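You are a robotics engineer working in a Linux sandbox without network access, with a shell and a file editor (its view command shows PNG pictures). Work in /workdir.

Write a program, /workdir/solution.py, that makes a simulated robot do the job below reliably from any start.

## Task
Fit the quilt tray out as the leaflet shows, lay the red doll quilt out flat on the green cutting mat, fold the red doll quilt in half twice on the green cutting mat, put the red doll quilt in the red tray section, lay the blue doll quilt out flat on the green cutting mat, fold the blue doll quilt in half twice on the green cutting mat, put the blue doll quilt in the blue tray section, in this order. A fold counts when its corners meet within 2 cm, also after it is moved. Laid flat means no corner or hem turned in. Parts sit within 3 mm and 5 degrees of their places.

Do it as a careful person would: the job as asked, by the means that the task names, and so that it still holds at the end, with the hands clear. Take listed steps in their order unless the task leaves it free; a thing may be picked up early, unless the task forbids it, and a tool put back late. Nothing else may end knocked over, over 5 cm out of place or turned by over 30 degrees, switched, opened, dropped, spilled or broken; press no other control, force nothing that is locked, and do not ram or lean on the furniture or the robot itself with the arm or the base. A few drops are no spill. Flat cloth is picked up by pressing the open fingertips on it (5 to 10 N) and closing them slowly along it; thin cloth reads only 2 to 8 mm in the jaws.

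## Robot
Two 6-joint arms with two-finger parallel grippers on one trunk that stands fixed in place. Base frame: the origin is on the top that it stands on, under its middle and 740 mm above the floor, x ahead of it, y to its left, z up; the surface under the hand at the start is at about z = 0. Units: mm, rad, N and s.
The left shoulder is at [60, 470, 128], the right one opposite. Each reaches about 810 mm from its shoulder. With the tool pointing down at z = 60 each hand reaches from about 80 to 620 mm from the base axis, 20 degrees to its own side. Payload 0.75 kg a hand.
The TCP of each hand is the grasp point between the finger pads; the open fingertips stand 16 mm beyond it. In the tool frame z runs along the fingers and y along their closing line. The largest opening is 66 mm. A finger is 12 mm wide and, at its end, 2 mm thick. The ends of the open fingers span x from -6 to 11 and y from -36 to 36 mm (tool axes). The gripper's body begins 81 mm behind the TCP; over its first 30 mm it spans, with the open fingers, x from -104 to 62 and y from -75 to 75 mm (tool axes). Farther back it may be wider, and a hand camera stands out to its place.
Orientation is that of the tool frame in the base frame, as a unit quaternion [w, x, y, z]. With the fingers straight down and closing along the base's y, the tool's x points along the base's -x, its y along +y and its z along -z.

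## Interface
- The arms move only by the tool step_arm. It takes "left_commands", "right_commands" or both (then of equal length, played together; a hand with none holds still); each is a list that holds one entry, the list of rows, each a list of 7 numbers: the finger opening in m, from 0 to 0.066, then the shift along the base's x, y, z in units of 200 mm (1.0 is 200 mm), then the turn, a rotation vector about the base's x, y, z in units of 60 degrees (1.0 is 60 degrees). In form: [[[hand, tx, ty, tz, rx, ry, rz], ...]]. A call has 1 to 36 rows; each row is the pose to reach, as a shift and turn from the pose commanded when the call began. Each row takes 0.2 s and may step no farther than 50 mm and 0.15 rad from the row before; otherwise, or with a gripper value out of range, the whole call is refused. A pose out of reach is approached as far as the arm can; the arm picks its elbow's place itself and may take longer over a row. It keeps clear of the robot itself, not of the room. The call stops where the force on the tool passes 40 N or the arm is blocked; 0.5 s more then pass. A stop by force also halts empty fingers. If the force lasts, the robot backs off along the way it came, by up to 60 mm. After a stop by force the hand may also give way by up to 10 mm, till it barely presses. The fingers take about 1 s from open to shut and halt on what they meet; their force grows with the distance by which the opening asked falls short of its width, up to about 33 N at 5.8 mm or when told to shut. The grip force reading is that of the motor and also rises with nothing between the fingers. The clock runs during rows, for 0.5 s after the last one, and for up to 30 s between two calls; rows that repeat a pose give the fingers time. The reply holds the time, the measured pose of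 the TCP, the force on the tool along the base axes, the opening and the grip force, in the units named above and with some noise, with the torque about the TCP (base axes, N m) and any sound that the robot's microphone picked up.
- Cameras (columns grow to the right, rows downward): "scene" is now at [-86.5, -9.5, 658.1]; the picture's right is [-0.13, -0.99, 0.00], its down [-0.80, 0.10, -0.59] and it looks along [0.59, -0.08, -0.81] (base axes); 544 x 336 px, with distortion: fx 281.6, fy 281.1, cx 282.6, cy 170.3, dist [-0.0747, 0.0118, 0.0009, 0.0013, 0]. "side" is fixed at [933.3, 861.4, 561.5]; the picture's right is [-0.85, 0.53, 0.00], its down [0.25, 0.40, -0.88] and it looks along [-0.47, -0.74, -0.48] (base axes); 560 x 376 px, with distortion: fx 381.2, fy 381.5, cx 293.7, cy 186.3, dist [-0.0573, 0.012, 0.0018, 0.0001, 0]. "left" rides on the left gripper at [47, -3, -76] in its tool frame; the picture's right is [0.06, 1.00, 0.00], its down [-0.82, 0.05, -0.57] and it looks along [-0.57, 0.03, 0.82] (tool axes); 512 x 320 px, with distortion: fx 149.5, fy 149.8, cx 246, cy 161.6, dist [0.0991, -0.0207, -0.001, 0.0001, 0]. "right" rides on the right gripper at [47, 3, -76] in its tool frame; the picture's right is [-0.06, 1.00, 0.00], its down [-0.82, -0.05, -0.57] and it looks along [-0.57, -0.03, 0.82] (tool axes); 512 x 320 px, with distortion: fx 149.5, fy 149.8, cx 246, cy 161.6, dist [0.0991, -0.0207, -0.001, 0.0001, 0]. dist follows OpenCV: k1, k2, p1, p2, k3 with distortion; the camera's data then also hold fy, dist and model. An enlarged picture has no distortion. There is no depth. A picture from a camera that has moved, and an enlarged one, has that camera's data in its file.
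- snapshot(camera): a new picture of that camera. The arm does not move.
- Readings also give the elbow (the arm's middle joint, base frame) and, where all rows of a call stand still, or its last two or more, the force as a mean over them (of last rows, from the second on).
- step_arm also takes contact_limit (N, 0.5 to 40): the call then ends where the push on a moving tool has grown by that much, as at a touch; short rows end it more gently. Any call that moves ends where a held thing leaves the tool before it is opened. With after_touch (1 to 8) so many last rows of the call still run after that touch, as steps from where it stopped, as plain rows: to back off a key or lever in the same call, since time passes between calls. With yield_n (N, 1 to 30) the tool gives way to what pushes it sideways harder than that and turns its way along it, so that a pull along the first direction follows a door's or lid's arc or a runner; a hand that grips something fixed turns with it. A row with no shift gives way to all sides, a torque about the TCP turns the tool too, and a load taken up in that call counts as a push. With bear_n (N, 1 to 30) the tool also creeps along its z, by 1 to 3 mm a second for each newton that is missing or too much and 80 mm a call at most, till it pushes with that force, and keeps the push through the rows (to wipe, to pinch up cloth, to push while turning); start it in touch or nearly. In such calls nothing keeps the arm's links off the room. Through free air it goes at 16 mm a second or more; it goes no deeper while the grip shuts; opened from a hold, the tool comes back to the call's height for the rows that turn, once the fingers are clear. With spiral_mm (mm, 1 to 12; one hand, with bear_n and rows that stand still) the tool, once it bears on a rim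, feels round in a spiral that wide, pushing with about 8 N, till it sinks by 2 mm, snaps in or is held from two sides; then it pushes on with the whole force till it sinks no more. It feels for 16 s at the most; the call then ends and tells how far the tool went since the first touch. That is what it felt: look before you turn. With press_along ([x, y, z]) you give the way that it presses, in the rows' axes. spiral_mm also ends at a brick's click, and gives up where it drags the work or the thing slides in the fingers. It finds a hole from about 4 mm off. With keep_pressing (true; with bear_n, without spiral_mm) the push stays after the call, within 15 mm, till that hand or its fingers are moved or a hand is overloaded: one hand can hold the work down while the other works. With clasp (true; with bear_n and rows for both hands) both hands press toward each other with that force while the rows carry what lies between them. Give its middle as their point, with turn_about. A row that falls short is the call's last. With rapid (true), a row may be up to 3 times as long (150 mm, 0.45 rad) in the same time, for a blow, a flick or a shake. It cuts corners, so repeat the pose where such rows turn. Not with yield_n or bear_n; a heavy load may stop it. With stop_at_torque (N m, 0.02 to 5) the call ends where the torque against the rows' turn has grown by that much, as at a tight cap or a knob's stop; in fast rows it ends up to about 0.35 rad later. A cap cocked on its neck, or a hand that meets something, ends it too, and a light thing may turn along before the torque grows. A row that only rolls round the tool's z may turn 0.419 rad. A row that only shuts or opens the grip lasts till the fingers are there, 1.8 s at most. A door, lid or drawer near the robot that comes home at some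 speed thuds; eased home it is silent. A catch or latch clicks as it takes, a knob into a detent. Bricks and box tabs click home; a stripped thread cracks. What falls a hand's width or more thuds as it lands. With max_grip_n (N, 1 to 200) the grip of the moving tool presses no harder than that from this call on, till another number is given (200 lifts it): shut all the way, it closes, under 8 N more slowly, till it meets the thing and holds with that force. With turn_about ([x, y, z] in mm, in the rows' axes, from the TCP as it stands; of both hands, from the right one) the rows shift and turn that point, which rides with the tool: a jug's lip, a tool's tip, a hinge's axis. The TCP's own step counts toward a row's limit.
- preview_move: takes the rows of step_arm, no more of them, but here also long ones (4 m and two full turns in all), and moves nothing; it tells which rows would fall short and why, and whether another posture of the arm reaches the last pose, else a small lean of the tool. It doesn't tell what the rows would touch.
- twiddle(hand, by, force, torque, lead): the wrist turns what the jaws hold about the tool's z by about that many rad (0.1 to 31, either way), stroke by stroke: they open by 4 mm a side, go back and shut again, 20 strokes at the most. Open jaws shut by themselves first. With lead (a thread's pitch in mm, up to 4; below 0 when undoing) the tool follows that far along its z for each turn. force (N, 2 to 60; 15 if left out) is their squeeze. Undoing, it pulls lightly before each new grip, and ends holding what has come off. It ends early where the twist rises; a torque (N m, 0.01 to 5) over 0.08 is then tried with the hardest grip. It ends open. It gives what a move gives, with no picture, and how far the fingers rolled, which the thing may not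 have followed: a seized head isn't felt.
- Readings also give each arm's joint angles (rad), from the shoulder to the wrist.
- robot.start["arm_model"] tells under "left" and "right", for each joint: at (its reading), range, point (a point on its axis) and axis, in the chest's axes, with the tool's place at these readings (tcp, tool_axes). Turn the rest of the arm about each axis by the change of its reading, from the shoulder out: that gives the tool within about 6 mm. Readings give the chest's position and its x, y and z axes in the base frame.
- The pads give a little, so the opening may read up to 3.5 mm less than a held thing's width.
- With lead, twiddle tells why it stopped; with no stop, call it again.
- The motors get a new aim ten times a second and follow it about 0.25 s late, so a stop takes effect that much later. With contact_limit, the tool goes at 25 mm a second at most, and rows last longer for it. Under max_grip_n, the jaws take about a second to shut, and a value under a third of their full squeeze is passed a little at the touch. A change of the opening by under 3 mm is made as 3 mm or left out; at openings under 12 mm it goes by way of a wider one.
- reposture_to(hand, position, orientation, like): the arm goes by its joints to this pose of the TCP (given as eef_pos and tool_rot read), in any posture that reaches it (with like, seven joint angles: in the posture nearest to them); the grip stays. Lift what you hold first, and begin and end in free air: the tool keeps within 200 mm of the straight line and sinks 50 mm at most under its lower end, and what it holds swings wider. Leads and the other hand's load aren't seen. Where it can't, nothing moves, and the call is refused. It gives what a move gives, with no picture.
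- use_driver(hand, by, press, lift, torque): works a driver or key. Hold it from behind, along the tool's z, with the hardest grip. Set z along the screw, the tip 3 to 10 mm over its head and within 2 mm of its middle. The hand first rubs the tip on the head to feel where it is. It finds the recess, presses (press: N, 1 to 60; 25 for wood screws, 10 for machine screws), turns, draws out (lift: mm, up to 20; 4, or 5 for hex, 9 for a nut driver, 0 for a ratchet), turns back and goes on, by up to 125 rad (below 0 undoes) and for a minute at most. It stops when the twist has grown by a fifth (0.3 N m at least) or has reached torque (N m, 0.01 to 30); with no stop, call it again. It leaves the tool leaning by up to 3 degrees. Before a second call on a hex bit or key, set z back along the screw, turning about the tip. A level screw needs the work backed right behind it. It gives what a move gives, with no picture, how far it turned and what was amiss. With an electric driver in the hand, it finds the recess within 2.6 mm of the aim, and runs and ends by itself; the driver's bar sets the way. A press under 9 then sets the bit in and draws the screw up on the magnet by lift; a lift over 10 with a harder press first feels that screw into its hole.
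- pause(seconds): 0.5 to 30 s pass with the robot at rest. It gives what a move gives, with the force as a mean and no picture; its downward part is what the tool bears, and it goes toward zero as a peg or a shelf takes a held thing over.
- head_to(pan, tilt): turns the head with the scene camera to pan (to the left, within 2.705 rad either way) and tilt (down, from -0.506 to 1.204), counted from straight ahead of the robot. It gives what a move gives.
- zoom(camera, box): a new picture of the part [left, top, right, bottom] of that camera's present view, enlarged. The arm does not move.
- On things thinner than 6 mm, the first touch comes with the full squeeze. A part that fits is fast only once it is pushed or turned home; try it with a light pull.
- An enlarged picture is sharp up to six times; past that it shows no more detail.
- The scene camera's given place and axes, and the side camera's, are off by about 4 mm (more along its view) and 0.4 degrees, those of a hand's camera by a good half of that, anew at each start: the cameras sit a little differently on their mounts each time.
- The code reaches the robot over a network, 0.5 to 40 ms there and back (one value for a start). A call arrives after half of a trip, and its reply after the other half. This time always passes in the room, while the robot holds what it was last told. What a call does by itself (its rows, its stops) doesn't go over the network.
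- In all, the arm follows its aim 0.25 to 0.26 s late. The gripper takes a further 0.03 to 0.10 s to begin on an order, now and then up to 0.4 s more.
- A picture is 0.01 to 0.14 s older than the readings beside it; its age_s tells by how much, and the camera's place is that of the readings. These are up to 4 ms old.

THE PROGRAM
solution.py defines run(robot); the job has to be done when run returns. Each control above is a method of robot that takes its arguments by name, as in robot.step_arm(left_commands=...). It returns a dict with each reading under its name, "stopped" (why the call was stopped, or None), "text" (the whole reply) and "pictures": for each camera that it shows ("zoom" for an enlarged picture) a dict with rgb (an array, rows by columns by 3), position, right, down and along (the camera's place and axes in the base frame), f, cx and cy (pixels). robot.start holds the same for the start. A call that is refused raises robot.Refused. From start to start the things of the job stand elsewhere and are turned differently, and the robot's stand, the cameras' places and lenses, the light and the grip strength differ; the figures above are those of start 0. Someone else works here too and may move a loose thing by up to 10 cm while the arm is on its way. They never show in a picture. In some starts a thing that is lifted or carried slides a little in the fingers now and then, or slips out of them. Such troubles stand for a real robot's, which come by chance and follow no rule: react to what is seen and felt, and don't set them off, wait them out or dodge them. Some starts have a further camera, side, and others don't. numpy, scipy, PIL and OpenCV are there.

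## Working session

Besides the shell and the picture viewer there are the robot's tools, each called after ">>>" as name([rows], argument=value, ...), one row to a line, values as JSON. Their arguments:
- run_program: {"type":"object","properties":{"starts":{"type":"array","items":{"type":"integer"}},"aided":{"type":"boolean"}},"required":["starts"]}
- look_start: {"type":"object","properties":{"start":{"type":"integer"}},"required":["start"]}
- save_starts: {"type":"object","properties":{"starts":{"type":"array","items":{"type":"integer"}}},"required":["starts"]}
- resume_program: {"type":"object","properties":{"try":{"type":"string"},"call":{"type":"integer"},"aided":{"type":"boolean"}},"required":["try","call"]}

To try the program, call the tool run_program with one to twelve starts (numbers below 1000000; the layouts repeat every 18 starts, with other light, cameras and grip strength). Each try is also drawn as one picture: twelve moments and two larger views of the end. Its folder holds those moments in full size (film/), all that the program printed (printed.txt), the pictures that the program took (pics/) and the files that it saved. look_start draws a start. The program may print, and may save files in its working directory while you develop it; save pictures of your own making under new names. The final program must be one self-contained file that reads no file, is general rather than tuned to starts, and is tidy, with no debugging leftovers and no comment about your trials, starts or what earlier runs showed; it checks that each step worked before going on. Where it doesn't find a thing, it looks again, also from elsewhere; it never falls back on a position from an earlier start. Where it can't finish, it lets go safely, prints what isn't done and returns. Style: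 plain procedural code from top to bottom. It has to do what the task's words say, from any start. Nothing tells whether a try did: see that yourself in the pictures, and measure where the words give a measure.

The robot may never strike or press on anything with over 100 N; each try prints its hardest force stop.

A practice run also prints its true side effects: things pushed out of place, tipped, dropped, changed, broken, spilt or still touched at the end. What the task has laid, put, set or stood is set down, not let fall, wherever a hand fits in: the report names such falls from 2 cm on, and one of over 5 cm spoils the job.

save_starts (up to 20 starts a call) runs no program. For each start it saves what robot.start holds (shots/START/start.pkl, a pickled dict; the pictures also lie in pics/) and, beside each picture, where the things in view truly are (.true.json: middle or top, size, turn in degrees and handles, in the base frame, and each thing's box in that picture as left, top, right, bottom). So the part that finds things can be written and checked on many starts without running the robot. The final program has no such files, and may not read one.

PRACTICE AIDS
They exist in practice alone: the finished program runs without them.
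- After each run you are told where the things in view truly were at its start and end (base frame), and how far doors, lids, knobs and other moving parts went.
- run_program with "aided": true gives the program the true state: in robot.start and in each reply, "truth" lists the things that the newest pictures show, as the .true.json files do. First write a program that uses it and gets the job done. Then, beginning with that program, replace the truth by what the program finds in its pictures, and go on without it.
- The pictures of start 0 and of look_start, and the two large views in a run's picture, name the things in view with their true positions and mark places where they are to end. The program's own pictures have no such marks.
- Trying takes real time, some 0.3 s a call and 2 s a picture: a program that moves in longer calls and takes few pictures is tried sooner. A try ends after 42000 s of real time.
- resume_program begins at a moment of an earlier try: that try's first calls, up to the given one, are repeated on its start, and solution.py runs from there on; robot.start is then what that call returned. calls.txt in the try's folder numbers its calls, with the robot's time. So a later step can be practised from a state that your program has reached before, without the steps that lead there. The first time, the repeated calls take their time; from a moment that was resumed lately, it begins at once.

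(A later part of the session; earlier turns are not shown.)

```bash
cd /workdir; cat exp/devc.py exp/dev.py exp/g2.py exp/f5.py build.sh ik.py summ.py
```

```text
# ---- cloth dev hooks
NAMES={'red':'red doll quilt','blue':'blue doll quilt'}
def true_quilt(colour):
    q=truth(NAMES[colour]); m=truth('green cutting mat')
    if m: state['true mat']=np.array(m[0]['top'][:2],float)
    if not q or 'true mat' not in state: return None,None
    q=q[0]; C=np.array(q['own_corners'],float); C[:,:2]=turned(C[:,:2]-state['true mat'],state['mat'][2])+state['mat'][:2]
    return C,q
def tell(colour,tag):
    C,q=true_quilt(colour)
    if C is None: log('TRUE',colour,tag,'none'); return
    if q['lies_open']<0.42 and np.ptp(C[:,:2],axis=0).max()<70:
        o=np.argsort(C[:,2]); d=C[o,:2]-C[o[0],:2]
        log('TRUE',colour,tag,'pack at',C[o[0],:2].round(),'order',o,'d',d[1:].round().astype(int).tolist(),'z',C[o,2],'top',q['top_z'],'SPREAD %.0f'%max(np.linalg.norm(a-b) for a in d for b in d))
    else: log('TRUE',colour,tag,C.round().astype(int).tolist(),'open',q['lies_open'],'top',q['top_z'])
_qo=quilt_outline
def quilt_outline(colour,*a,**kw):
    state['colour']=colour; state['tag']=colour+' '+state.get('phase',''); o=_qo(colour,*a,**kw); tell(colour,state.get('phase',''))
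    CAMS[-1]['outline']=o
    if o is not None: F=four_corners(o); log('SEEN',F.round().astype(int).tolist(),side_lengths(F).round(),'rough %.0f'%roughness(o,F))
    return o
_pinch=pinch
def pinch(grasps,*a,**kw):
    for c in CAMS[::-1]:
        if 'outline' in c: c['grasps']=[g[0] for g in grasps.values()]; break
    r=_pinch(grasps,*a,**kw); log('PINCH',{h:(fmt(g[0]),gap(h)) for h,g in grasps.items()}); return r
def peek(colour,tag,around=None,half=200,pics=False):
    state['tag']=tag; p=state['mat']+[0,20,0] if around is None else around
    zoom('scene',square_around(p,half)); tell(colour,tag); C,q=true_quilt(colour)
    if pics and q: side(square_around(np.array(q['centre']),120,q['centre'][2]))
    return C
def phase(name):
    fn=globals()[name]
    def g(*a,**kw):
        log('>>',name); r=fn(*a,**kw); state['phase']=name; return r
    globals()[name]=g
for _n in ('lay_by_hem','lay_by_corner','turn_strip'): phase(_n)

_sv=section_view
def section_view(colour):
    state['tag']=colour+' section '+state.get('phase',''); c=_sv(colour); tell(colour,'section'); CAMS[-1]['tray']=state['tray']; return c
phase('put_away')
_fc=folded_corners
def folded_corners(colour,layers):
    r=_fc(colour,layers); log('FOLDED',colour,layers,r is not None); CAMS[-1]['accepted']=r is not None; return r
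_lf=lay_flat
def lay_flat(colour):
    r=_lf(colour); log('FLAT',colour); CAMS[-1]['accepted']=True; return r
_pa=put_away
def put_away(colour,c):
    r=_pa(colour,c); dump(); return r

def stage(tag,hands=HANDS,pics=False):
    colour=state['colour']; mid=np.mean([where(h) for h in hands],0)
    C=peek(colour,tag,mid,190)
    if C is None: return
    out=[]
    for h in hands:
        tip,axes=true_tool(h); k=np.argsort(np.linalg.norm(C-tip,axis=1))[:2 if len(hands)>1 else 4]; out.append((h[0],tip.round().astype(int).tolist(),[(int(j),((C[j]-tip)@axes).round().astype(int).tolist()) for j in k],gap(h)))
    log('STAGE',tag,out); CAMS[-1]['C']=C
    if pics or state.get('pics'): side(square_around(mid,130,20))
_fold=fold
def fold(c,layers):
    log('>> fold',layers,FOLDS[layers]); state['doing']='f%d'%layers; r=_fold(c,layers); state['doing']=None; state['phase']='fold%d'%layers; return r
_sa=shut_along
def shut_along(ways,o):
    _sa(ways,o)
    if state.get('doing'): stage(state['doing']+'shut',list(ways))
_lg=let_go
def let_go(hands,*a):
    if state.get('doing'): stage(state['doing']+'end',list(hands))
    _lg(hands,*a)
_pa2=put_away
def put_away(colour,c):
    state['doing']='pa'; r=_pa2(colour,c); state['doing']=None; return r
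_sl=slide
def slide(*a,**k):
    _sl(*a,**k); state['phase']='slide'

# ---- dev hooks
import time, pickle
np.set_printoptions(precision=1,suppress=True,linewidth=200)
LOG=[]; CAMS=[]
def log(*a):
    with open('log.txt','a') as f: print('[%d %.0fs]'%(len(LOG),state['readings']['t']),*a,file=f)
def fmt(p): return '(%.1f %.1f %.1f | %.1f %.1f %.1f)'%(*p[:3],*np.degrees(p[3:]))
_call=call
def call(name,**kw):
    t=time.time(); r=_call(name,**kw)
    LOG.append(dict(name=name,kw=kw,wall=time.time()-t,r={k:v for k,v in r.items() if k!='pictures'}))
    return r
_move=move
def move(ways,**kw):
    r=_move(ways,**kw)
    for h,w in ways.items():
        g=np.atleast_2d(w)[-1]; log('  move',h,fmt(g),'err',fmt(where(h)-g),'F',state['readings'][h+'_wrist_force'],'gap',gap(h),(r or '')[:90])
    return r
_hold=hold_still
def hold_still(hands,rows=1,**kw):
    r=_hold(hands,rows,**kw)
    for h in hands: log('  hold',h,kw,fmt(where(h)),'F',state['readings'][h+'_wrist_force'],'gap',gap(h),state['readings'][h+'_gripper_force'],(r or '')[:90])
    return r
def _keep(name,c):
    CAMS.append(dict(n=len(LOG),name=name,cam={k:v for k,v in c.items() if k!='rgb'},tools={h:true_tool(h) for h in HANDS},gap={h:gap(h) for h in HANDS},mat=state.get('mat'),truth=state['readings'].get('truth'),tag=state.get('tag')))
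    log('  pic',len(CAMS)-1,name)
    return c
_snap,_zoom=snapshot,zoom
def snapshot(name): return _keep(name,_snap(name))
def zoom(name,points): return _keep(name,_zoom(name,points))
_corr=corrected
def corrected(name,camera): return camera if name=='side' else _corr(name,camera)
def side(points):
    if 'side' in state['robot'].start['pictures']:
        state['mounts']['side']=(state['robot'].start['pictures']['side'],None,None)
        v=state['mounts']['side'][0]; px=project(v,points); lo=np.clip(px.min(0),0,[500,330]); hi=np.clip(px.max(0),lo+40,[560,376])
        return _keep('side',call('zoom',camera='side',box=[int(x) for x in (*lo,*hi)])['pictures']['zoom'])
def truth(name): return [t for t in state['readings'].get('truth',[]) if t['name']==name]
def dump():
    pickle.dump(dict(log=LOG,cams=CAMS,state={k:v for k,v in state.items() if k not in('robot','readings','mounts')}),open('log.pkl','wb'))
def variant(n): return int(round(state['robot'].start['pictures']['scene']['f']*10))%n
def guarded(fn):
    def run(robot):
        import traceback
        w=time.time(); begin(robot)
        try: fn()
        except Exception: log(traceback.format_exc()); print(traceback.format_exc()[-300:])
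        dump(); print('wall %.0f sim %.0f'%(time.time()-w,state['readings']['t']))
    return run
def ffmt(f): return 'None' if f is None else '[%.1f %.1f %.1f | yaw %.1f tilt %.1f %.1f]'%(*f[:3,3],np.degrees(yaw_of(f)),*np.degrees(f[2,:2]))
_settle=settle
def settle(goals,**kw):
    n=len(LOG); _settle(goals,**kw)
    for h,g in goals.items(): log('  settle',h,len(LOG)-n,'calls',fmt(g),'err',fmt(where(h)-g))
_fit=fit_edges
def fit_edges(cams,shape,frame,*a,**kw):
    f,q=_fit(cams,shape,frame,*a,**kw); log('    fit r%.0f'%shape['radius'],len(cams),'q %.2f'%q,ffmt(f),'moved',fmt(twist_between(frame,f))); return f,q
def traced(name):
    fn=globals()[name]
    def g(*a,**kw):
        log(name,'...',*[x['name'] if isinstance(x,dict) and 'name' in x else x for x in a if isinstance(x,(str,float,int)) or (isinstance(x,dict) and 'name' in x)])
        r=fn(*a,**kw)
        log(name,'->',*[(ffmt(x) if getattr(x,'shape',0)==(4,4) else str(x)[:200] if not isinstance(x,(dict,list)) else type(x).__name__) for x in (r if isinstance(r,tuple) else (r,))]); return r
    globals()[name]=g
for _n in ('find_part','take','line_up','push_home','part_at_seat','fit_part'): traced(_n)
def start_number():
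    p=state['robot'].start['pictures']
    return {(281.6, 149.5): 0, (288.4, 149.5): 1, (272.3, 149.5): 2, (240.3, 149.5): 3, (292.6, 149.5): 4, (297.2, 149.5): 5, (305.5, 149.5): 6, (259.3, 149.5): 7, (284.0, 149.5): 8, (282.7, 149.5): 9, (308.4, 149.5): 10, (276.9, 149.5): 11, (253.9, 149.5): 12, (288.3, 149.5): 13, (265.3, 149.5): 14, (262.9, 149.5): 15, (299.9, 149.5): 16, (242.8, 149.5): 17}.get((round(p['scene']['f'],2),round(p['left']['f'],2)),-1)
def main():
    restore(); state['pics']=True
    globals()['well_placed']=lambda c:True
    log(fold_twice('red') and stow('red')); side(square_around(placed(state['tray'],[-102,0,0]),140,30))
run=guarded(main)
run=guarded(do_job)
#!/bin/bash
# build.sh expN  -> dev build ; build.sh expN r -> resume build ; build.sh -> final build
cd /workdir
if [ -z "$1" ]; then cat src/*.py > solution.py; elif [ -z "$2" ]; then cat src/*.py exp/dev.py exp/devc.py exp/$1.py > solution.py; else cat src/*.py exp/dev.py exp/resume_state.py exp/devc.py exp/$1.py > solution.py; fi
python3 -c "import ast;ast.parse(open('solution.py').read())" && wc -l solution.py
from lib import *
from kin import fk
I=[0,1,3,4,5,6]
def ik(h,pose,q):
    A=tool_axes(pose); tcp=pose[:3]-16*A[:,2]; q=np.array(q,float)
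    for _ in range(60):
        p,R,pts,axs=fk(h,q); e=np.r_[tcp-p,200*spin_between(R,A)]
        if np.linalg.norm(e)<0.2: break
        J=np.vstack([np.cross(axs,p-pts).T,200*axs.T]); d=np.linalg.solve(J.T@J+4*np.eye(6),J.T@e); q[I]+=d*min(1,0.3/abs(d).max())
    return q,np.linalg.norm(e)
def trace(h,way,n=3):
    q=[0,-0.066,0,1.73,0,1.49,0]; way=np.array(way)
    for p in np.linspace(PARK[h],way[0],8): q,_=ik(h,p,q)
    for a,b in zip([way[0],*way[:-1]],way):
        for p in np.linspace(a,b,n+1)[1:]: q,e=ik(h,p,q)
        low=(GRIPPER_BODY@tool_axes(b).T)[:,2].min()+b[2]
        print(h[0],b[:3].round(),np.degrees(b[3:]).round(),'q',q[I].round(2),'err %.0f body %.0f wrist %.0f'%(e,low,wrist_distance(h,b)))
# summ.py runs... : one line per quilt attempt, from the truth beside the pictures
import sys,pickle,re,numpy as np
def unit(v): return v/np.linalg.norm(v)
def q_of(c,col):
    q=[t for t in c['truth'] or [] if t['name']==col+' doll quilt']; return q[0] if q else None
def two(q):
    C=np.array(q['own_corners']); o=np.argsort(C[:,1]); R,L=C[o[:2]],C[o[2:]]; R=R[np.argsort(R[:,2])]; L=L[np.argsort(L[:,2])]
    al=unit(L[0,:2]-R[0,:2]); ac=np.array([-al[1],al[0]]); f=lambda d:'(%d,%d)'%(round(d[:2]@ac),round(d[:2]@al))
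    return 'F1 w%d R%s L%s'%(np.linalg.norm(L[0,:2]-R[0,:2]),f(R[1]-R[0]),f(L[1]-L[0]))
def four(q,al,order=None):
    C=np.array(q['own_corners']); o=np.argsort(C[:,2]) if order is None else order; d=C[o,:2]-C[o[0],:2]; ac=np.array([al[1],-al[0]])
    sp=max(np.linalg.norm(a-b) for a in d for b in d)
    return 'al%s ac%s z%d-%d top%d S%d'%(str([round(x@al) for x in d[1:]]).replace(' ',''),str([round(x@ac) for x in d[1:]]).replace(' ',''),C[:,2].min(),C[:,2].max(),q['top_z'],round(sp)),o
for run in sys.argv[1:]:
    try: D=pickle.load(open(run+'/log.pkl','rb'))
    except Exception: print(run,'no log'); continue
    txt=open(run+'/log.txt').read(); line=run.split('/')[-1]; order=None; last=None
    line+=' takes%d'%len(re.findall(r'take \.\.\.',txt))
    for c in D['cams']:
        tag=c['tag'] or ''
        if not('outline' in c or 'tray' in c): continue
        col=tag.split()[0]; q=q_of(c,col); ph=tag.split()[-1]
        if col!=last: line+='\n  '+col[0]+':'; last=col; ph='' if 'outline' in c else ph
        if q is None: line+=' ?'; continue
        ok='' if c.get('accepted',True) else '!REJ'
        if 'tray' in c:
            if ph=='put_away': line+=' | IN '+four(q,-c['tray'][:2,0],order)[0]+' @%d,%d'%tuple(np.array(q['centre'][:2])-[t for t in c['truth'] if t['name']==col+' tray section'][0]['top'][:2]) if [t for t in c['truth'] if t['name']==col+' tray section'] else ' | IN '+four(q,-c['tray'][:2,0],order)[0]
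        elif ph=='fold_toward_robot' and 'accepted' in c: line+=' | '+two(q)+ok
        elif ph in('fold_to_the_right','put_away') and 'accepted' in c:
            s,o=four(q,np.array([0,-1.]),order if ph=='put_away' else None); order=o; line+=' | F2 '+s+ok
        else:
            line+={'lay_by_hem':'H','lay_by_corner':'C'}.get(ph,'.')
            if c.get('accepted'): line+='[%.2f top%d]'%(q['lies_open'],q['top_z'])
    if 'Traceback' in txt: line+='\n  EXC '+txt.strip().splitlines()[-1][:150]
    print(line,'t=%d'%max(l['r'].get('t',0) for l in D['log']))
```

```bash
cd /workdir; cat src/30_shapes.py src/40_fit.py
```

```text
# ---------------------------------------------------------------- finding the rigid things
# A thing's frame is a 4 x 4 matrix with its origin under its middle and its first axis along it.

def frame_of(place, axes):
    frame = np.eye(4)
    frame[:3, :3], frame[:3, 3] = axes, place
    return frame


def upright(place, yaw):
    return frame_of(place, spin(yaw * UP))


def placed(frame, points):
    return np.asarray(points, float) @ frame[:3, :3].T + frame[:3, 3]


def twisted(frame, twist):
    """A frame shifted and turned in its own axes."""
    return frame @ frame_of(twist[:3], spin(twist[3:]))


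def twist_between(before, after):
    step = np.linalg.inv(before) @ after
    return np.r_[step[:3, 3], spin_between(np.eye(3), step[:3, :3])]


def loop(points):
    return list(zip(points, points[1:] + points[:1]))


def rim(u, v, z):
    return loop([(-u, -v, z), (u, -v, z), (u, v, z), (-u, v, z)])


def prism(profile, depth):
    """The edges of a profile drawn out to both sides by a vector."""
    back, front = ([np.add(point, np.multiply(depth, side)) for point in profile] for side in (-1, 1))
    return loop(back) + loop(front) + list(zip(back, front))


def shape_of(edges, boxes, tops, spacing):
    """A thing's points along its edges, its solid boxes and its level faces (z, box, colour, outlined)."""
    points, directions = [], []
    for start, end in np.array(edges, float):
        count = max(2, int(np.linalg.norm(end - start) / spacing))
        points += [start + (end - start) * (index + 1) / (count + 1) for index in range(count)]
        directions += [unit(end - start)] * count
    boxes = np.array(boxes, float).reshape(-1, 3, 2)
    return {"points": np.array(points), "directions": np.array(directions), "boxes": boxes, "tops": tops,
            "radius": float(np.hypot(*abs(boxes[:, :2]).max((0, 2))))}


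def tray_shape():
    edges = rim(203, 106, 50) + rim(195, 98, 50) + rim(195, 98, FLOOR) + [((0, -92, FLOOR), (0, 92, FLOOR))] * 2
    walls = [(-203, 203, 98, 106, 0, 50), (-203, 203, -106, -98, 0, 50), (195, 203, -106, 106, 0, 50),
             (-203, -195, -106, 106, 0, 50), (-203, 203, -106, 106, 0, FLOOR)]
    tops = [(50, (-203, 203, -106, 106), None, True), (50, (-195, 195, -98, 98), None, True),
            (FLOOR, (-150, 0, -65, 65), "red", False), (FLOOR, (0, 150, -65, 65), "blue", False)]
    return shape_of(edges, walls, tops, 5.0)


def divider_shape():
    teeth = [(-97, -81), (-39, -21), (21, 39), (81, 97)]
    crest = [point for low, high in teeth
             for point in ((low, 0, NOTCH), (low, 0, 56), (high, 0, 56), (high, 0, NOTCH))]
    boxes = [(-97, 97, -6, 6, 0, NOTCH)] + [(low, high, -6, 6, 0, 56) for low, high in teeth]
    tops = [(56, (low, high, -6, 6), "pale", True) for low, high in teeth]
    tops += [(NOTCH, (middle - 14, middle + 14, -6, 6), "pale", False) for middle in (-60, 0, 60)]
    return shape_of(prism([(-97, 0, 0), *crest[1:-1], (97, 0, 0)], (0, 6, 0)), boxes, tops, 2.5)


def block_shape(colour):
    profile = [(0, v, z) for v, z in ((-16, 0), (-7, 0), (-7, GROOVE), (7, GROOVE), (7, 0),
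                                      (16, 0), (16, 32), (-16, 32))]
    boxes = [(-20, 20, -16, 16, GROOVE, 32), (-20, 20, 7, 16, 0, 32), (-20, 20, -16, -7, 0, 32)]
    return shape_of(prism(profile, (20, 0, 0)), boxes, [(32, (-20, 20, -16, 16), colour, True)], 1.5)


def likeness(camera, rgb, colour):
    """How well pixels match a colour, from 0 to 1; the mat serves as the white balance."""
    middle, spread = COLOURS[colour]
    return np.exp(-0.5 * (((tones(rgb) - camera["mat colour"] - middle) / spread) ** 2).sum(-1))


def box_means(image, box, half, reach):
    """An image's mean over a box (in cells from its middle), for all shifts up to a reach."""
    sums, size = cv2.integral(image.astype(np.float32)), 2 * reach + 1
    top, bottom, left, right = np.round(box).astype(int) + half - reach + [0, 1, 0, 1]
    total = sum(sign * sums[row:row + size, column:column + size]
                for sign, row, column in ((1, bottom, right), (-1, top, right), (-1, bottom, left), (1, top, left)))
    return total / ((bottom - top) * (right - left))


def search(camera, shape, middle, reach, yaws, cell=1.5, allowed=None):
    """The score and frame of the best upright match of a thing's level faces round a place."""
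    reach = int(reach / cell)
    half = reach + int(shape["radius"] / cell) + 3
    cells = np.stack(np.mgrid[-half:half + 1, -half:half + 1], -1) * cell
    shifts = cells[half - reach:half + reach + 1, half - reach:half + reach + 1]
    smooth = cv2.GaussianBlur(np.ascontiguousarray(camera["rgb"]), (0, 0), 0.8)
    best = (0.0, None)
    for yaw in yaws:
        frame, patches, outline, colour = upright(middle, yaw), {}, [], []
        for z, box, name, outlined in shape["tops"]:
            if z not in patches:
                pixels = project(camera, placed(frame, at_height(cells, z))).astype(np.float32)
                patch = cv2.remap(smooth, pixels[..., 0], pixels[..., 1], cv2.INTER_LINEAR).astype(np.float32)
                slopes = [np.tanh(np.linalg.norm(slope, axis=-1) / 30) for slope in np.gradient(patch, axis=(0, 1))]
                patches[z] = {None: patch, "slopes": slopes}
            layers = patches[z]
            u0, u1, v0, v1 = np.array(box) / cell
            if outlined:
                outline += [box_means(layers["slopes"][0], (u, u, v0, v1), half, reach) for u in (u0, u1)]
                outline += [box_means(layers["slopes"][1], (u0, u1, v, v), half, reach) for v in (v0, v1)]
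            if name:
                if name not in layers:
                    layers[name] = likeness(camera, layers[None], name)
                colour.append(box_means(layers[name], (u0 + 1, u1 - 1, v0 + 1, v1 - 1), half, reach))
        score = np.sqrt(np.clip(outline, 0, 1)).mean(0) ** 2 * np.mean(colour, 0)
        places = placed(frame, at_height(shifts, 0.0))
        if allowed:
            score = score * allowed(places)
        index = np.unravel_index(np.argmax(score), score.shape)
        if score[index] > best[0]:
            best = (float(score[index]), upright(places[index], yaw))
    return best


def hidden(eye, points, shape, frame):
    """Which points a thing hides from an eye."""
    inverse = np.linalg.inv(frame)
    start = placed(inverse, points)
    way = placed(inverse, eye) - start
    limits = (shape["boxes"] + [0.3, -0.3] - start[:, None, :, None]) / (way[:, None, :, None] + 1e-9)
    enter, leave = limits.min(3).max(2), limits.max(3).min(2)
    return ((enter < leave) & (leave > 0) & (enter < 1)).any(1)


def edge_images(camera):
    """A picture's colour slopes, and where it doesn't show the dark robot."""
    if "slopes" not in camera:
        smooth = cv2.GaussianBlur(camera["rgb"].astype(np.float32), (0, 0), 1.0)
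        camera["slopes"] = np.gradient(smooth, axis=(0, 1))[::-1]
        bright, chroma = smooth.max(2), np.ptp(smooth, axis=2)
        robot = ndimage.binary_opening((bright < 100) & (chroma < 28), iterations=2)
        camera["clear"] = ndimage.binary_erosion(~robot, iterations=5).astype(np.float32)
    return camera["slopes"], camera["clear"]


def sample(image, pixels):
    pixels = pixels.astype(np.float32)
    return cv2.remap(image, pixels[..., 0], pixels[..., 1], cv2.INTER_LINEAR)


def edge_offsets(camera, shape, frame, others, reach):
    """For a thing's visible edge points: the distance to the edge in the picture, its
    strength, how that distance changes with the frame, and the size of a pixel there."""
    (slope_u, slope_v), clear = edge_images(camera)
    points = placed(frame, shape["points"])
    pixels = project(camera, points)
    depth = (points - camera["position"]) @ camera["along"]
    seen = (depth > 20) & (sample(clear, pixels[None])[0] > 0.9)
    for thing in ((shape, frame), *others):
        seen &= ~hidden(camera["position"], points, *thing)
    if seen.sum() < 5:
        return np.zeros(0), np.zeros(0), np.zeros((0, 6)), np.zeros(0)
    own, pixels, size = shape["points"][seen], pixels[seen], depth[seen] / camera["f"]
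    tangent = project(camera, placed(frame, own + shape["directions"][seen])) - pixels
    normal = tangent[:, ::-1] * [-1, 1] / np.linalg.norm(tangent, axis=1, keepdims=True).clip(1e-6)
    steps = np.linspace(-1, 1, 31) * np.clip(reach / size, 2.5, 30)[:, None]
    probes = pixels[:, None] + steps[..., None] * normal[:, None]
    across = sample(slope_u, probes) * normal[:, None, :1] + sample(slope_v, probes) * normal[:, None, 1:]
    strength = np.linalg.norm(across, axis=2) * (sample(clear, probes) > 0.9)
    peak = (strength[:, 1:-1] >= strength[:, :-2]) & (strength[:, 1:-1] >= strength[:, 2:])
    choice = np.argmax(peak * np.sqrt(strength[:, 1:-1]) * np.exp(-np.linspace(-1, 1, 29) ** 2), 1)
    index = np.arange(len(own))
    change = np.stack([((project(camera, placed(twisted(frame, nudge), own)) - pixels) * normal).sum(1) / 1e-4
                       for nudge in np.eye(6) * 1e-4], 1)
    return steps[index, choice + 1], strength[index, choice + 1] * peak[index, choice], change, size


def fit_edges(cameras, shape, frame, doubt, others=(), reach=4.0):
    """Refines a thing's frame by its edges; also gives the share of them that were found.

    doubt tells how far the frame may be off along and about its own axes.
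    """
    first, prior = frame, np.diag(np.asarray(doubt, float) ** -2)
    for part in (1, 1, 0.7, 0.5, 0.35, 0.25, 0.25):
        found = [edge_offsets(camera, shape, frame, others, reach * part) for camera in cameras]
        off, strength, change, size = (np.concatenate(column) for column in zip(*found))
        if len(off) < 15:
            return first, 0.0
        width = np.maximum(0.4 * reach * part / size, 0.8)
        trust = strength ** 2 / (strength ** 2 + 10.0 ** 2)
        weight = 0.3 * trust / (width ** 2 + off ** 2) / (1 + (off / width) ** 2)
        normal_matrix = change.T @ (change * weight[:, None]) + prior
        frame = twisted(frame, np.linalg.solve(
            normal_matrix, change.T @ (weight * off) - prior @ twist_between(first, frame)))
    return frame, float(np.mean(trust * (abs(off) < np.maximum(1.2, 0.4 / size))))


def extent(shape, frame, margin=0.0):
    """The corners of a box round a thing."""
    low, high = shape["boxes"][:, :, 0].min(0) - margin, shape["boxes"][:, :, 1].max(0) + margin
    return placed(frame, [(u, v, z) for u in (low[0], high[0]) for v in (low[1], high[1])
                          for z in (low[2] + margin, high[2])])


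# ---------------------------------------------------------------- fitting out the tray

TRAY = tray_shape()
# width: between the fingers; tips: the fingertips' height on the part; entry: the way down into its seat;
# rim: how high over its seat it rests if it misses.
DIVIDER = {"name": "divider", "shape": divider_shape(), "width": 12, "tips": 20, "entry": 52, "rim": 44,
           "yaw step": 0.04}
CEDAR = {"name": "cedar block", "shape": block_shape("cedar"), "width": 32, "tips": 9, "entry": 28, "rim": 12,
         "yaw step": 0.13}
LAVENDER = {**CEDAR, "name": "lavender block", "shape": block_shape("lavender")}
FITTER = "right"
CARRY_HEIGHT = 84.0
GOOD_FIT = 0.5


def yaw_of(frame):
    return bearing(frame[:, 0])


def tool_frame(hand):
    return frame_of(*true_tool(hand))


def facing_out(frame):
    """Of a part's two like ways round, the one that suits the wrist."""
    ahead = heading(outward(FITTER, frame[:3, 3]) + 0.3) @ frame[:2, 0] > 0
    return frame if ahead else twisted(frame, np.r_[0, 0, 0, np.pi * UP])


def seat_of(notch):
    """Where the divider (notch None) or the block on a notch (its offset along the divider) belongs."""
    if notch is None:
        return twisted(state["tray"], np.r_[FLOOR * UP, np.pi / 2 * UP])
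    return twisted(state["divider"], np.r_[notch, 0, NOTCH - GROOVE, 0, 0, 0])


def fixed_things():
    return [(shape, state[name]) for name, shape in (("tray", TRAY), ("divider", DIVIDER["shape"])) if name in state]


def note_tray(frame):
    """Records where the tray is; a divider that is in it goes along."""
    if "divider" in state:
        state["divider"] = frame @ np.linalg.inv(state["tray"]) @ state["divider"]
    state["tray"] = frame


def tray_in_scene(near, reach):
    """A scene picture of the tray and the tray's frame in it, or None."""
    camera = zoom("scene", extent(TRAY, near, 25))
    frame, share = fit_edges([camera], TRAY, near, [5, 5, 1, 0.003, 0.003, 0.03])
    if share < 0.65:
        wide = snapshot("scene")
        _, frame = search(wide, TRAY, near[:3, 3], reach, yaw_of(near) + np.linspace(-0.6, 0.6, 25), cell=5)
        camera = zoom("scene", extent(TRAY, frame, 25))
        _, frame = search(camera, TRAY, frame[:3, 3], 24, yaw_of(frame) + np.linspace(-0.06, 0.06, 7), cell=2)
        frame, share = fit_edges([camera], TRAY, frame, [5, 5, 1, 0.003, 0.003, 0.03])
    return (camera, frame) if share > GOOD_FIT else None


def find_tray():
    near = state.get("tray", upright(at_height(state["mat"], 0), 0))
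    for reach in (150 if "tray" in state else 480, 600):
        found = tray_in_scene(near, reach)
        if found:
            note_tray(found[1])
            return
        park()
    raise Unfinished("the tray was not found")


def best_part(camera, part, middle, reach, yaws):
    """The nearest sound match of a part that isn't fitted yet, or None."""
    top = part["shape"]["boxes"][:, 2].max()
    tops = [placed(seat_of(notch), top * UP) for notch in state["fitted"] if notch is not None]
    taken = [on_plane(camera["position"], np.array([point - camera["position"]]), middle[2] + top)[0] for point in tops]

    def allowed(places):
        free = np.ones(places.shape[:2], bool)
        for place in taken:
            free &= np.linalg.norm(places[..., :2] - place[:2], axis=-1) > 25
        return free

    for _ in range(2):
        score, frame = search(camera, part["shape"], middle, reach, yaws, allowed=allowed)
        if score < 0.1:
            break
        frame, share = fit_edges([camera], part["shape"], frame, [3, 3, 4, 0.01, 0.01, 0.08], fixed_things(), 3.0)
        if share > GOOD_FIT:
            return facing_out(frame)
        taken.append(frame[:3, 3])
    return None


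def find_part(part):
    """Looks for a part between the mat and the tray, then all over, then with the hand's camera."""
    between = at_height((state["mat"][:2] + state["tray"][:2, 3]) / 2, HOLDER_TOP)
    yaws = np.arange(0, np.pi, part["yaw step"])
    for reach in (200, 330):
        frame = best_part(zoom("scene", square_around(between, reach)), part, between, reach, yaws)
        if frame is not None:
            return frame
        park()
    for shift in ((-110, 0, 0), (90, 0, 0), (-110, -170, 0), (90, -170, 0)):
        spot = between + shift
        move({FITTER: reaching(FITTER, spot + (-40, 0, 150), 0.0)}, rest=1)
        frame = best_part(snapshot(FITTER), part, spot, 140, yaws)
        if frame is not None:
            return frame
    raise Unfinished(f"the {part['name']} was not found")


def grasp_pose(part, frame):
    tip = frame[:3, 3] + part["tips"] * UP
    yaw = outward(FITTER, tip) + wrap(yaw_of(frame) - outward(FITTER, tip))
    return reaching(FITTER, tip, yaw, level=True, reach=585)


def holds(part):
    return part["width"] - 4.5 < gap(FITTER) < part["width"] + 2.5


def travel(goal, height):
    """Takes the fitting hand to a pose by way of a safe height."""
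    now = where(FITTER)
    return move({FITTER: [raised(now, max(height - now[2], 0)), raised(goal, max(height - goal[2], 0)), goal]}, rest=1)


def take(part, frame):
    """Picks a part up; gives its frame in the tool's, or None where that failed."""
    shape, state["opening"][FITTER] = part["shape"], part["width"] + 18
    over = shape["boxes"][:, 2].max() - part["tips"] + 14
    travel(raised(grasp_pose(part, frame), over), CARRY_HEIGHT + 15)
    frame, share = fit_edges([zoom(FITTER, extent(shape, frame, 25))], shape, frame,
                             [4, 4, 1.5, 0.01, 0.01, 0.08], fixed_things(), 5.0)
    if share < 0.35:
        return None
    goal = grasp_pose(part, frame)
    settle({FITTER: raised(goal, over - 6)}, within=1.2, tries=2)
    if move({FITTER: goal}, step=6, rest=1):
        return None
    grip([FITTER], 0.0, rows=2)
    if not holds(part):
        grip([FITTER], part["width"] + 18)
        return None
    held = np.linalg.inv(tool_frame(FITTER)) @ frame
    pitch = np.arctan2(held[2, 0], -held[0, 0])
    return frame_of(held[:3, 3] * [1, 0, 1], spin([0, pitch, 0]) @ FINGERS_DOWN)


def carrying(held, frame):
    """The hand's pose that puts the held part at a frame."""
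    tool = frame @ np.linalg.inv(held)
    return pose_of(FITTER, tool[:3, 3], tool[:3, :3])


def watch_tray(others):
    """Pictures of the tray by the hand's camera and the scene camera, brought to agree on it; or None."""
    found = tray_in_scene(state["tray"], 150)
    if found is None:
        return None
    scene, in_scene = found
    if np.linalg.norm(in_scene[:3, 3] - state["tray"][:3, 3]) > 4:
        note_tray(in_scene)
    close = snapshot(FITTER)
    frame, share = fit_edges([close], TRAY, state["tray"], [2, 2, 1.5, 0.004, 0.004, 0.006], others, 3.0)
    if share > GOOD_FIT:
        note_tray(frame)
    scene = zoom("scene", extent(DIVIDER["shape"], seat_of(None), 30) + [[0, 0, 0], [0, 0, 40]] * 4)
    step = state["tray"] @ np.linalg.inv(in_scene)
    return [close, shifted(scene, twist_between(np.eye(4), step), np.zeros(3))]


def refit_divider(cameras, others):
    frame, share = fit_edges(cameras, DIVIDER["shape"], state["divider"], [1.5, 1.5, 1, 0.02, 0.005, 0.01],
                             [(TRAY, state["tray"]), *others], 2.5)
    if share > 0.35:
        state["divider"] = frame


def part_in_hand(part, held, cameras):
    """Measures how a part sits in the fingers; None where it isn't seen there."""
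    tool, best = tool_frame(FITTER), (0.35, None)
    guesses = [np.zeros(6)] + [np.r_[u, 0, z, 0, pitch, 0] for pitch in (0, -0.1, 0.1, -0.22, 0.22)
                               for z in (0, -5, -10) for u in (0, -6, 6)][1:]
    for guess in guesses:
        frame, share = fit_edges(cameras, part["shape"], twisted(tool @ held, guess),
                                 [4, 1.2, 4, 0.01, 0.08, 0.01], fixed_things())
        if share > best[0]:
            best = (share, np.linalg.inv(tool) @ frame)
        if share > 0.55:
            break
    return best[1]


def line_up(part, notch, held):
    """Brings the held part exactly over its seat; gives its frame in the tool's, or None if it is lost."""
    for round_number in range(5):
        goal = raised(carrying(held, seat_of(notch)), part["entry"])
        if round_number == 0 or miss(FITTER, goal) > 15:
            aside = np.r_[-40 * state["tray"][:3, 0] * (notch is None), 0, 0, 0]
            travel(raised(goal + aside, 6), CARRY_HEIGHT + part["tips"])
        if not holds(part):
            return None
        in_hand = [(part["shape"], tool_frame(FITTER) @ held)]
        cameras = watch_tray(in_hand + fixed_things()[1:])
        if cameras is None:
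            continue
        cameras[0] = zoom(FITTER, square_around(where(FITTER), 45, where(FITTER)[2]))
        measured = part_in_hand(part, held, cameras)
        held = held if measured is None else measured
        if notch is not None:
            refit_divider(cameras, [(part["shape"], tool_frame(FITTER) @ held)])
        goal = raised(carrying(held, seat_of(notch)), part["entry"])
        if round_number and miss(FITTER, goal) < 0.8:
            break
        if miss(FITTER, goal) < 50:
            settle({FITTER: goal}, within=0.5)
    return held if holds(part) else None


def push_home(part, notch, held):
    """Lowers the held part into its seat, a little to one side if it meets a rim; tells whether it got there."""
    seat = seat_of(notch)
    aside = np.r_[seat[:3, 1 if notch is None else 0], 0, 0, 0]
    for shift in (0, 1.7, -1.7, 3.4, -3.4):
        goal = carrying(held, seat) + shift * aside
        if shift:
            settle({FITTER: raised(goal, where(FITTER)[2] - goal[2] + 6)}, within=0.5)
        for _ in range(3):
            move({FITTER: raised(goal, -2)}, step=2.5, contact_limit=6)
            height = where(FITTER)[2] - goal[2]
            if height < 3 or abs(height - part["rim"]) < 3 or not holds(part):
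                break
        if not holds(part):
            return False
        if height < 3:
            hold_still([FITTER], rows=3, bear_n=12)
            return True
    return False


def set_down(part, held):
    """Stands the held part on the mat, where it can be taken afresh; gives its frame."""
    frame = upright(at_height(state["mat"][:2] + [-40, -95], 0), yaw_of(tool_frame(FITTER) @ held))
    goal = carrying(held, frame)
    travel(raised(goal, 18), CARRY_HEIGHT + part["tips"])
    move({FITTER: raised(goal, -2)}, step=3, contact_limit=6)
    let_go_of(part)
    return frame


def let_go_of(part):
    grip([FITTER], part["width"] + 22)
    now = where(FITTER)
    move({FITTER: raised(now, max(CARRY_HEIGHT + 20 - now[2], 0))}, step=15, rest=1)


def part_at_seat(part, notch):
    """The frame of a part that is at or near its seat, or None; and whether it sits right."""
    cameras = watch_tray(fixed_things()[1:])
    if cameras is None:
        return None, False
    cameras[0] = zoom(FITTER, extent(part["shape"], seat_of(notch), 25))
    if notch is not None:
        refit_divider(cameras, [(part["shape"], seat_of(notch))])
    seat = seat_of(notch)
    fits = [fit_edges(cameras, part["shape"], twisted(seat, np.r_[along, 0, lift, 0, pitch, 0]),
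                      [3, 3, 3, 0.05, 0.05, 0.05], fixed_things(), 3.0)
            for along, lift, pitch in ((0, 0, 0), (0, 5, 0), (0, 10, 0), (4, 6, -0.28), (-4, 6, 0.28))]
    frame, share = max(fits, key=lambda fit: fit[1])
    if share < 0.4:
        return None, False
    off = twist_between(seat, frame)
    return frame, np.linalg.norm(off[:3]) < 2.7 and np.linalg.norm(off[3:]) < 0.075


def fit_part(part, notch):
    frame = None
    for _ in range(7):
        held = take(part, find_part(part) if frame is None else frame)
        frame = None
        if held is None:
            park()
            continue
        held = line_up(part, notch, held)
        if held is not None and not push_home(part, notch, held) and holds(part):
            frame = set_down(part, held)
            continue
        let_go_of(part)
        frame, sits = part_at_seat(part, notch)
        if sits:
            state.setdefault("divider", frame)
            state["fitted"].append(notch)
            return
    raise Unfinished(f"the {part['name']} could not be fitted")


def fit_out_tray():
    state["fitted"] = []
    find_tray()
    for part, notch in ((DIVIDER, None), (CEDAR, 60.0), (CEDAR, -60.0), (LAVENDER, 0.0)):
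        fit_part(part, notch)
    park()
```

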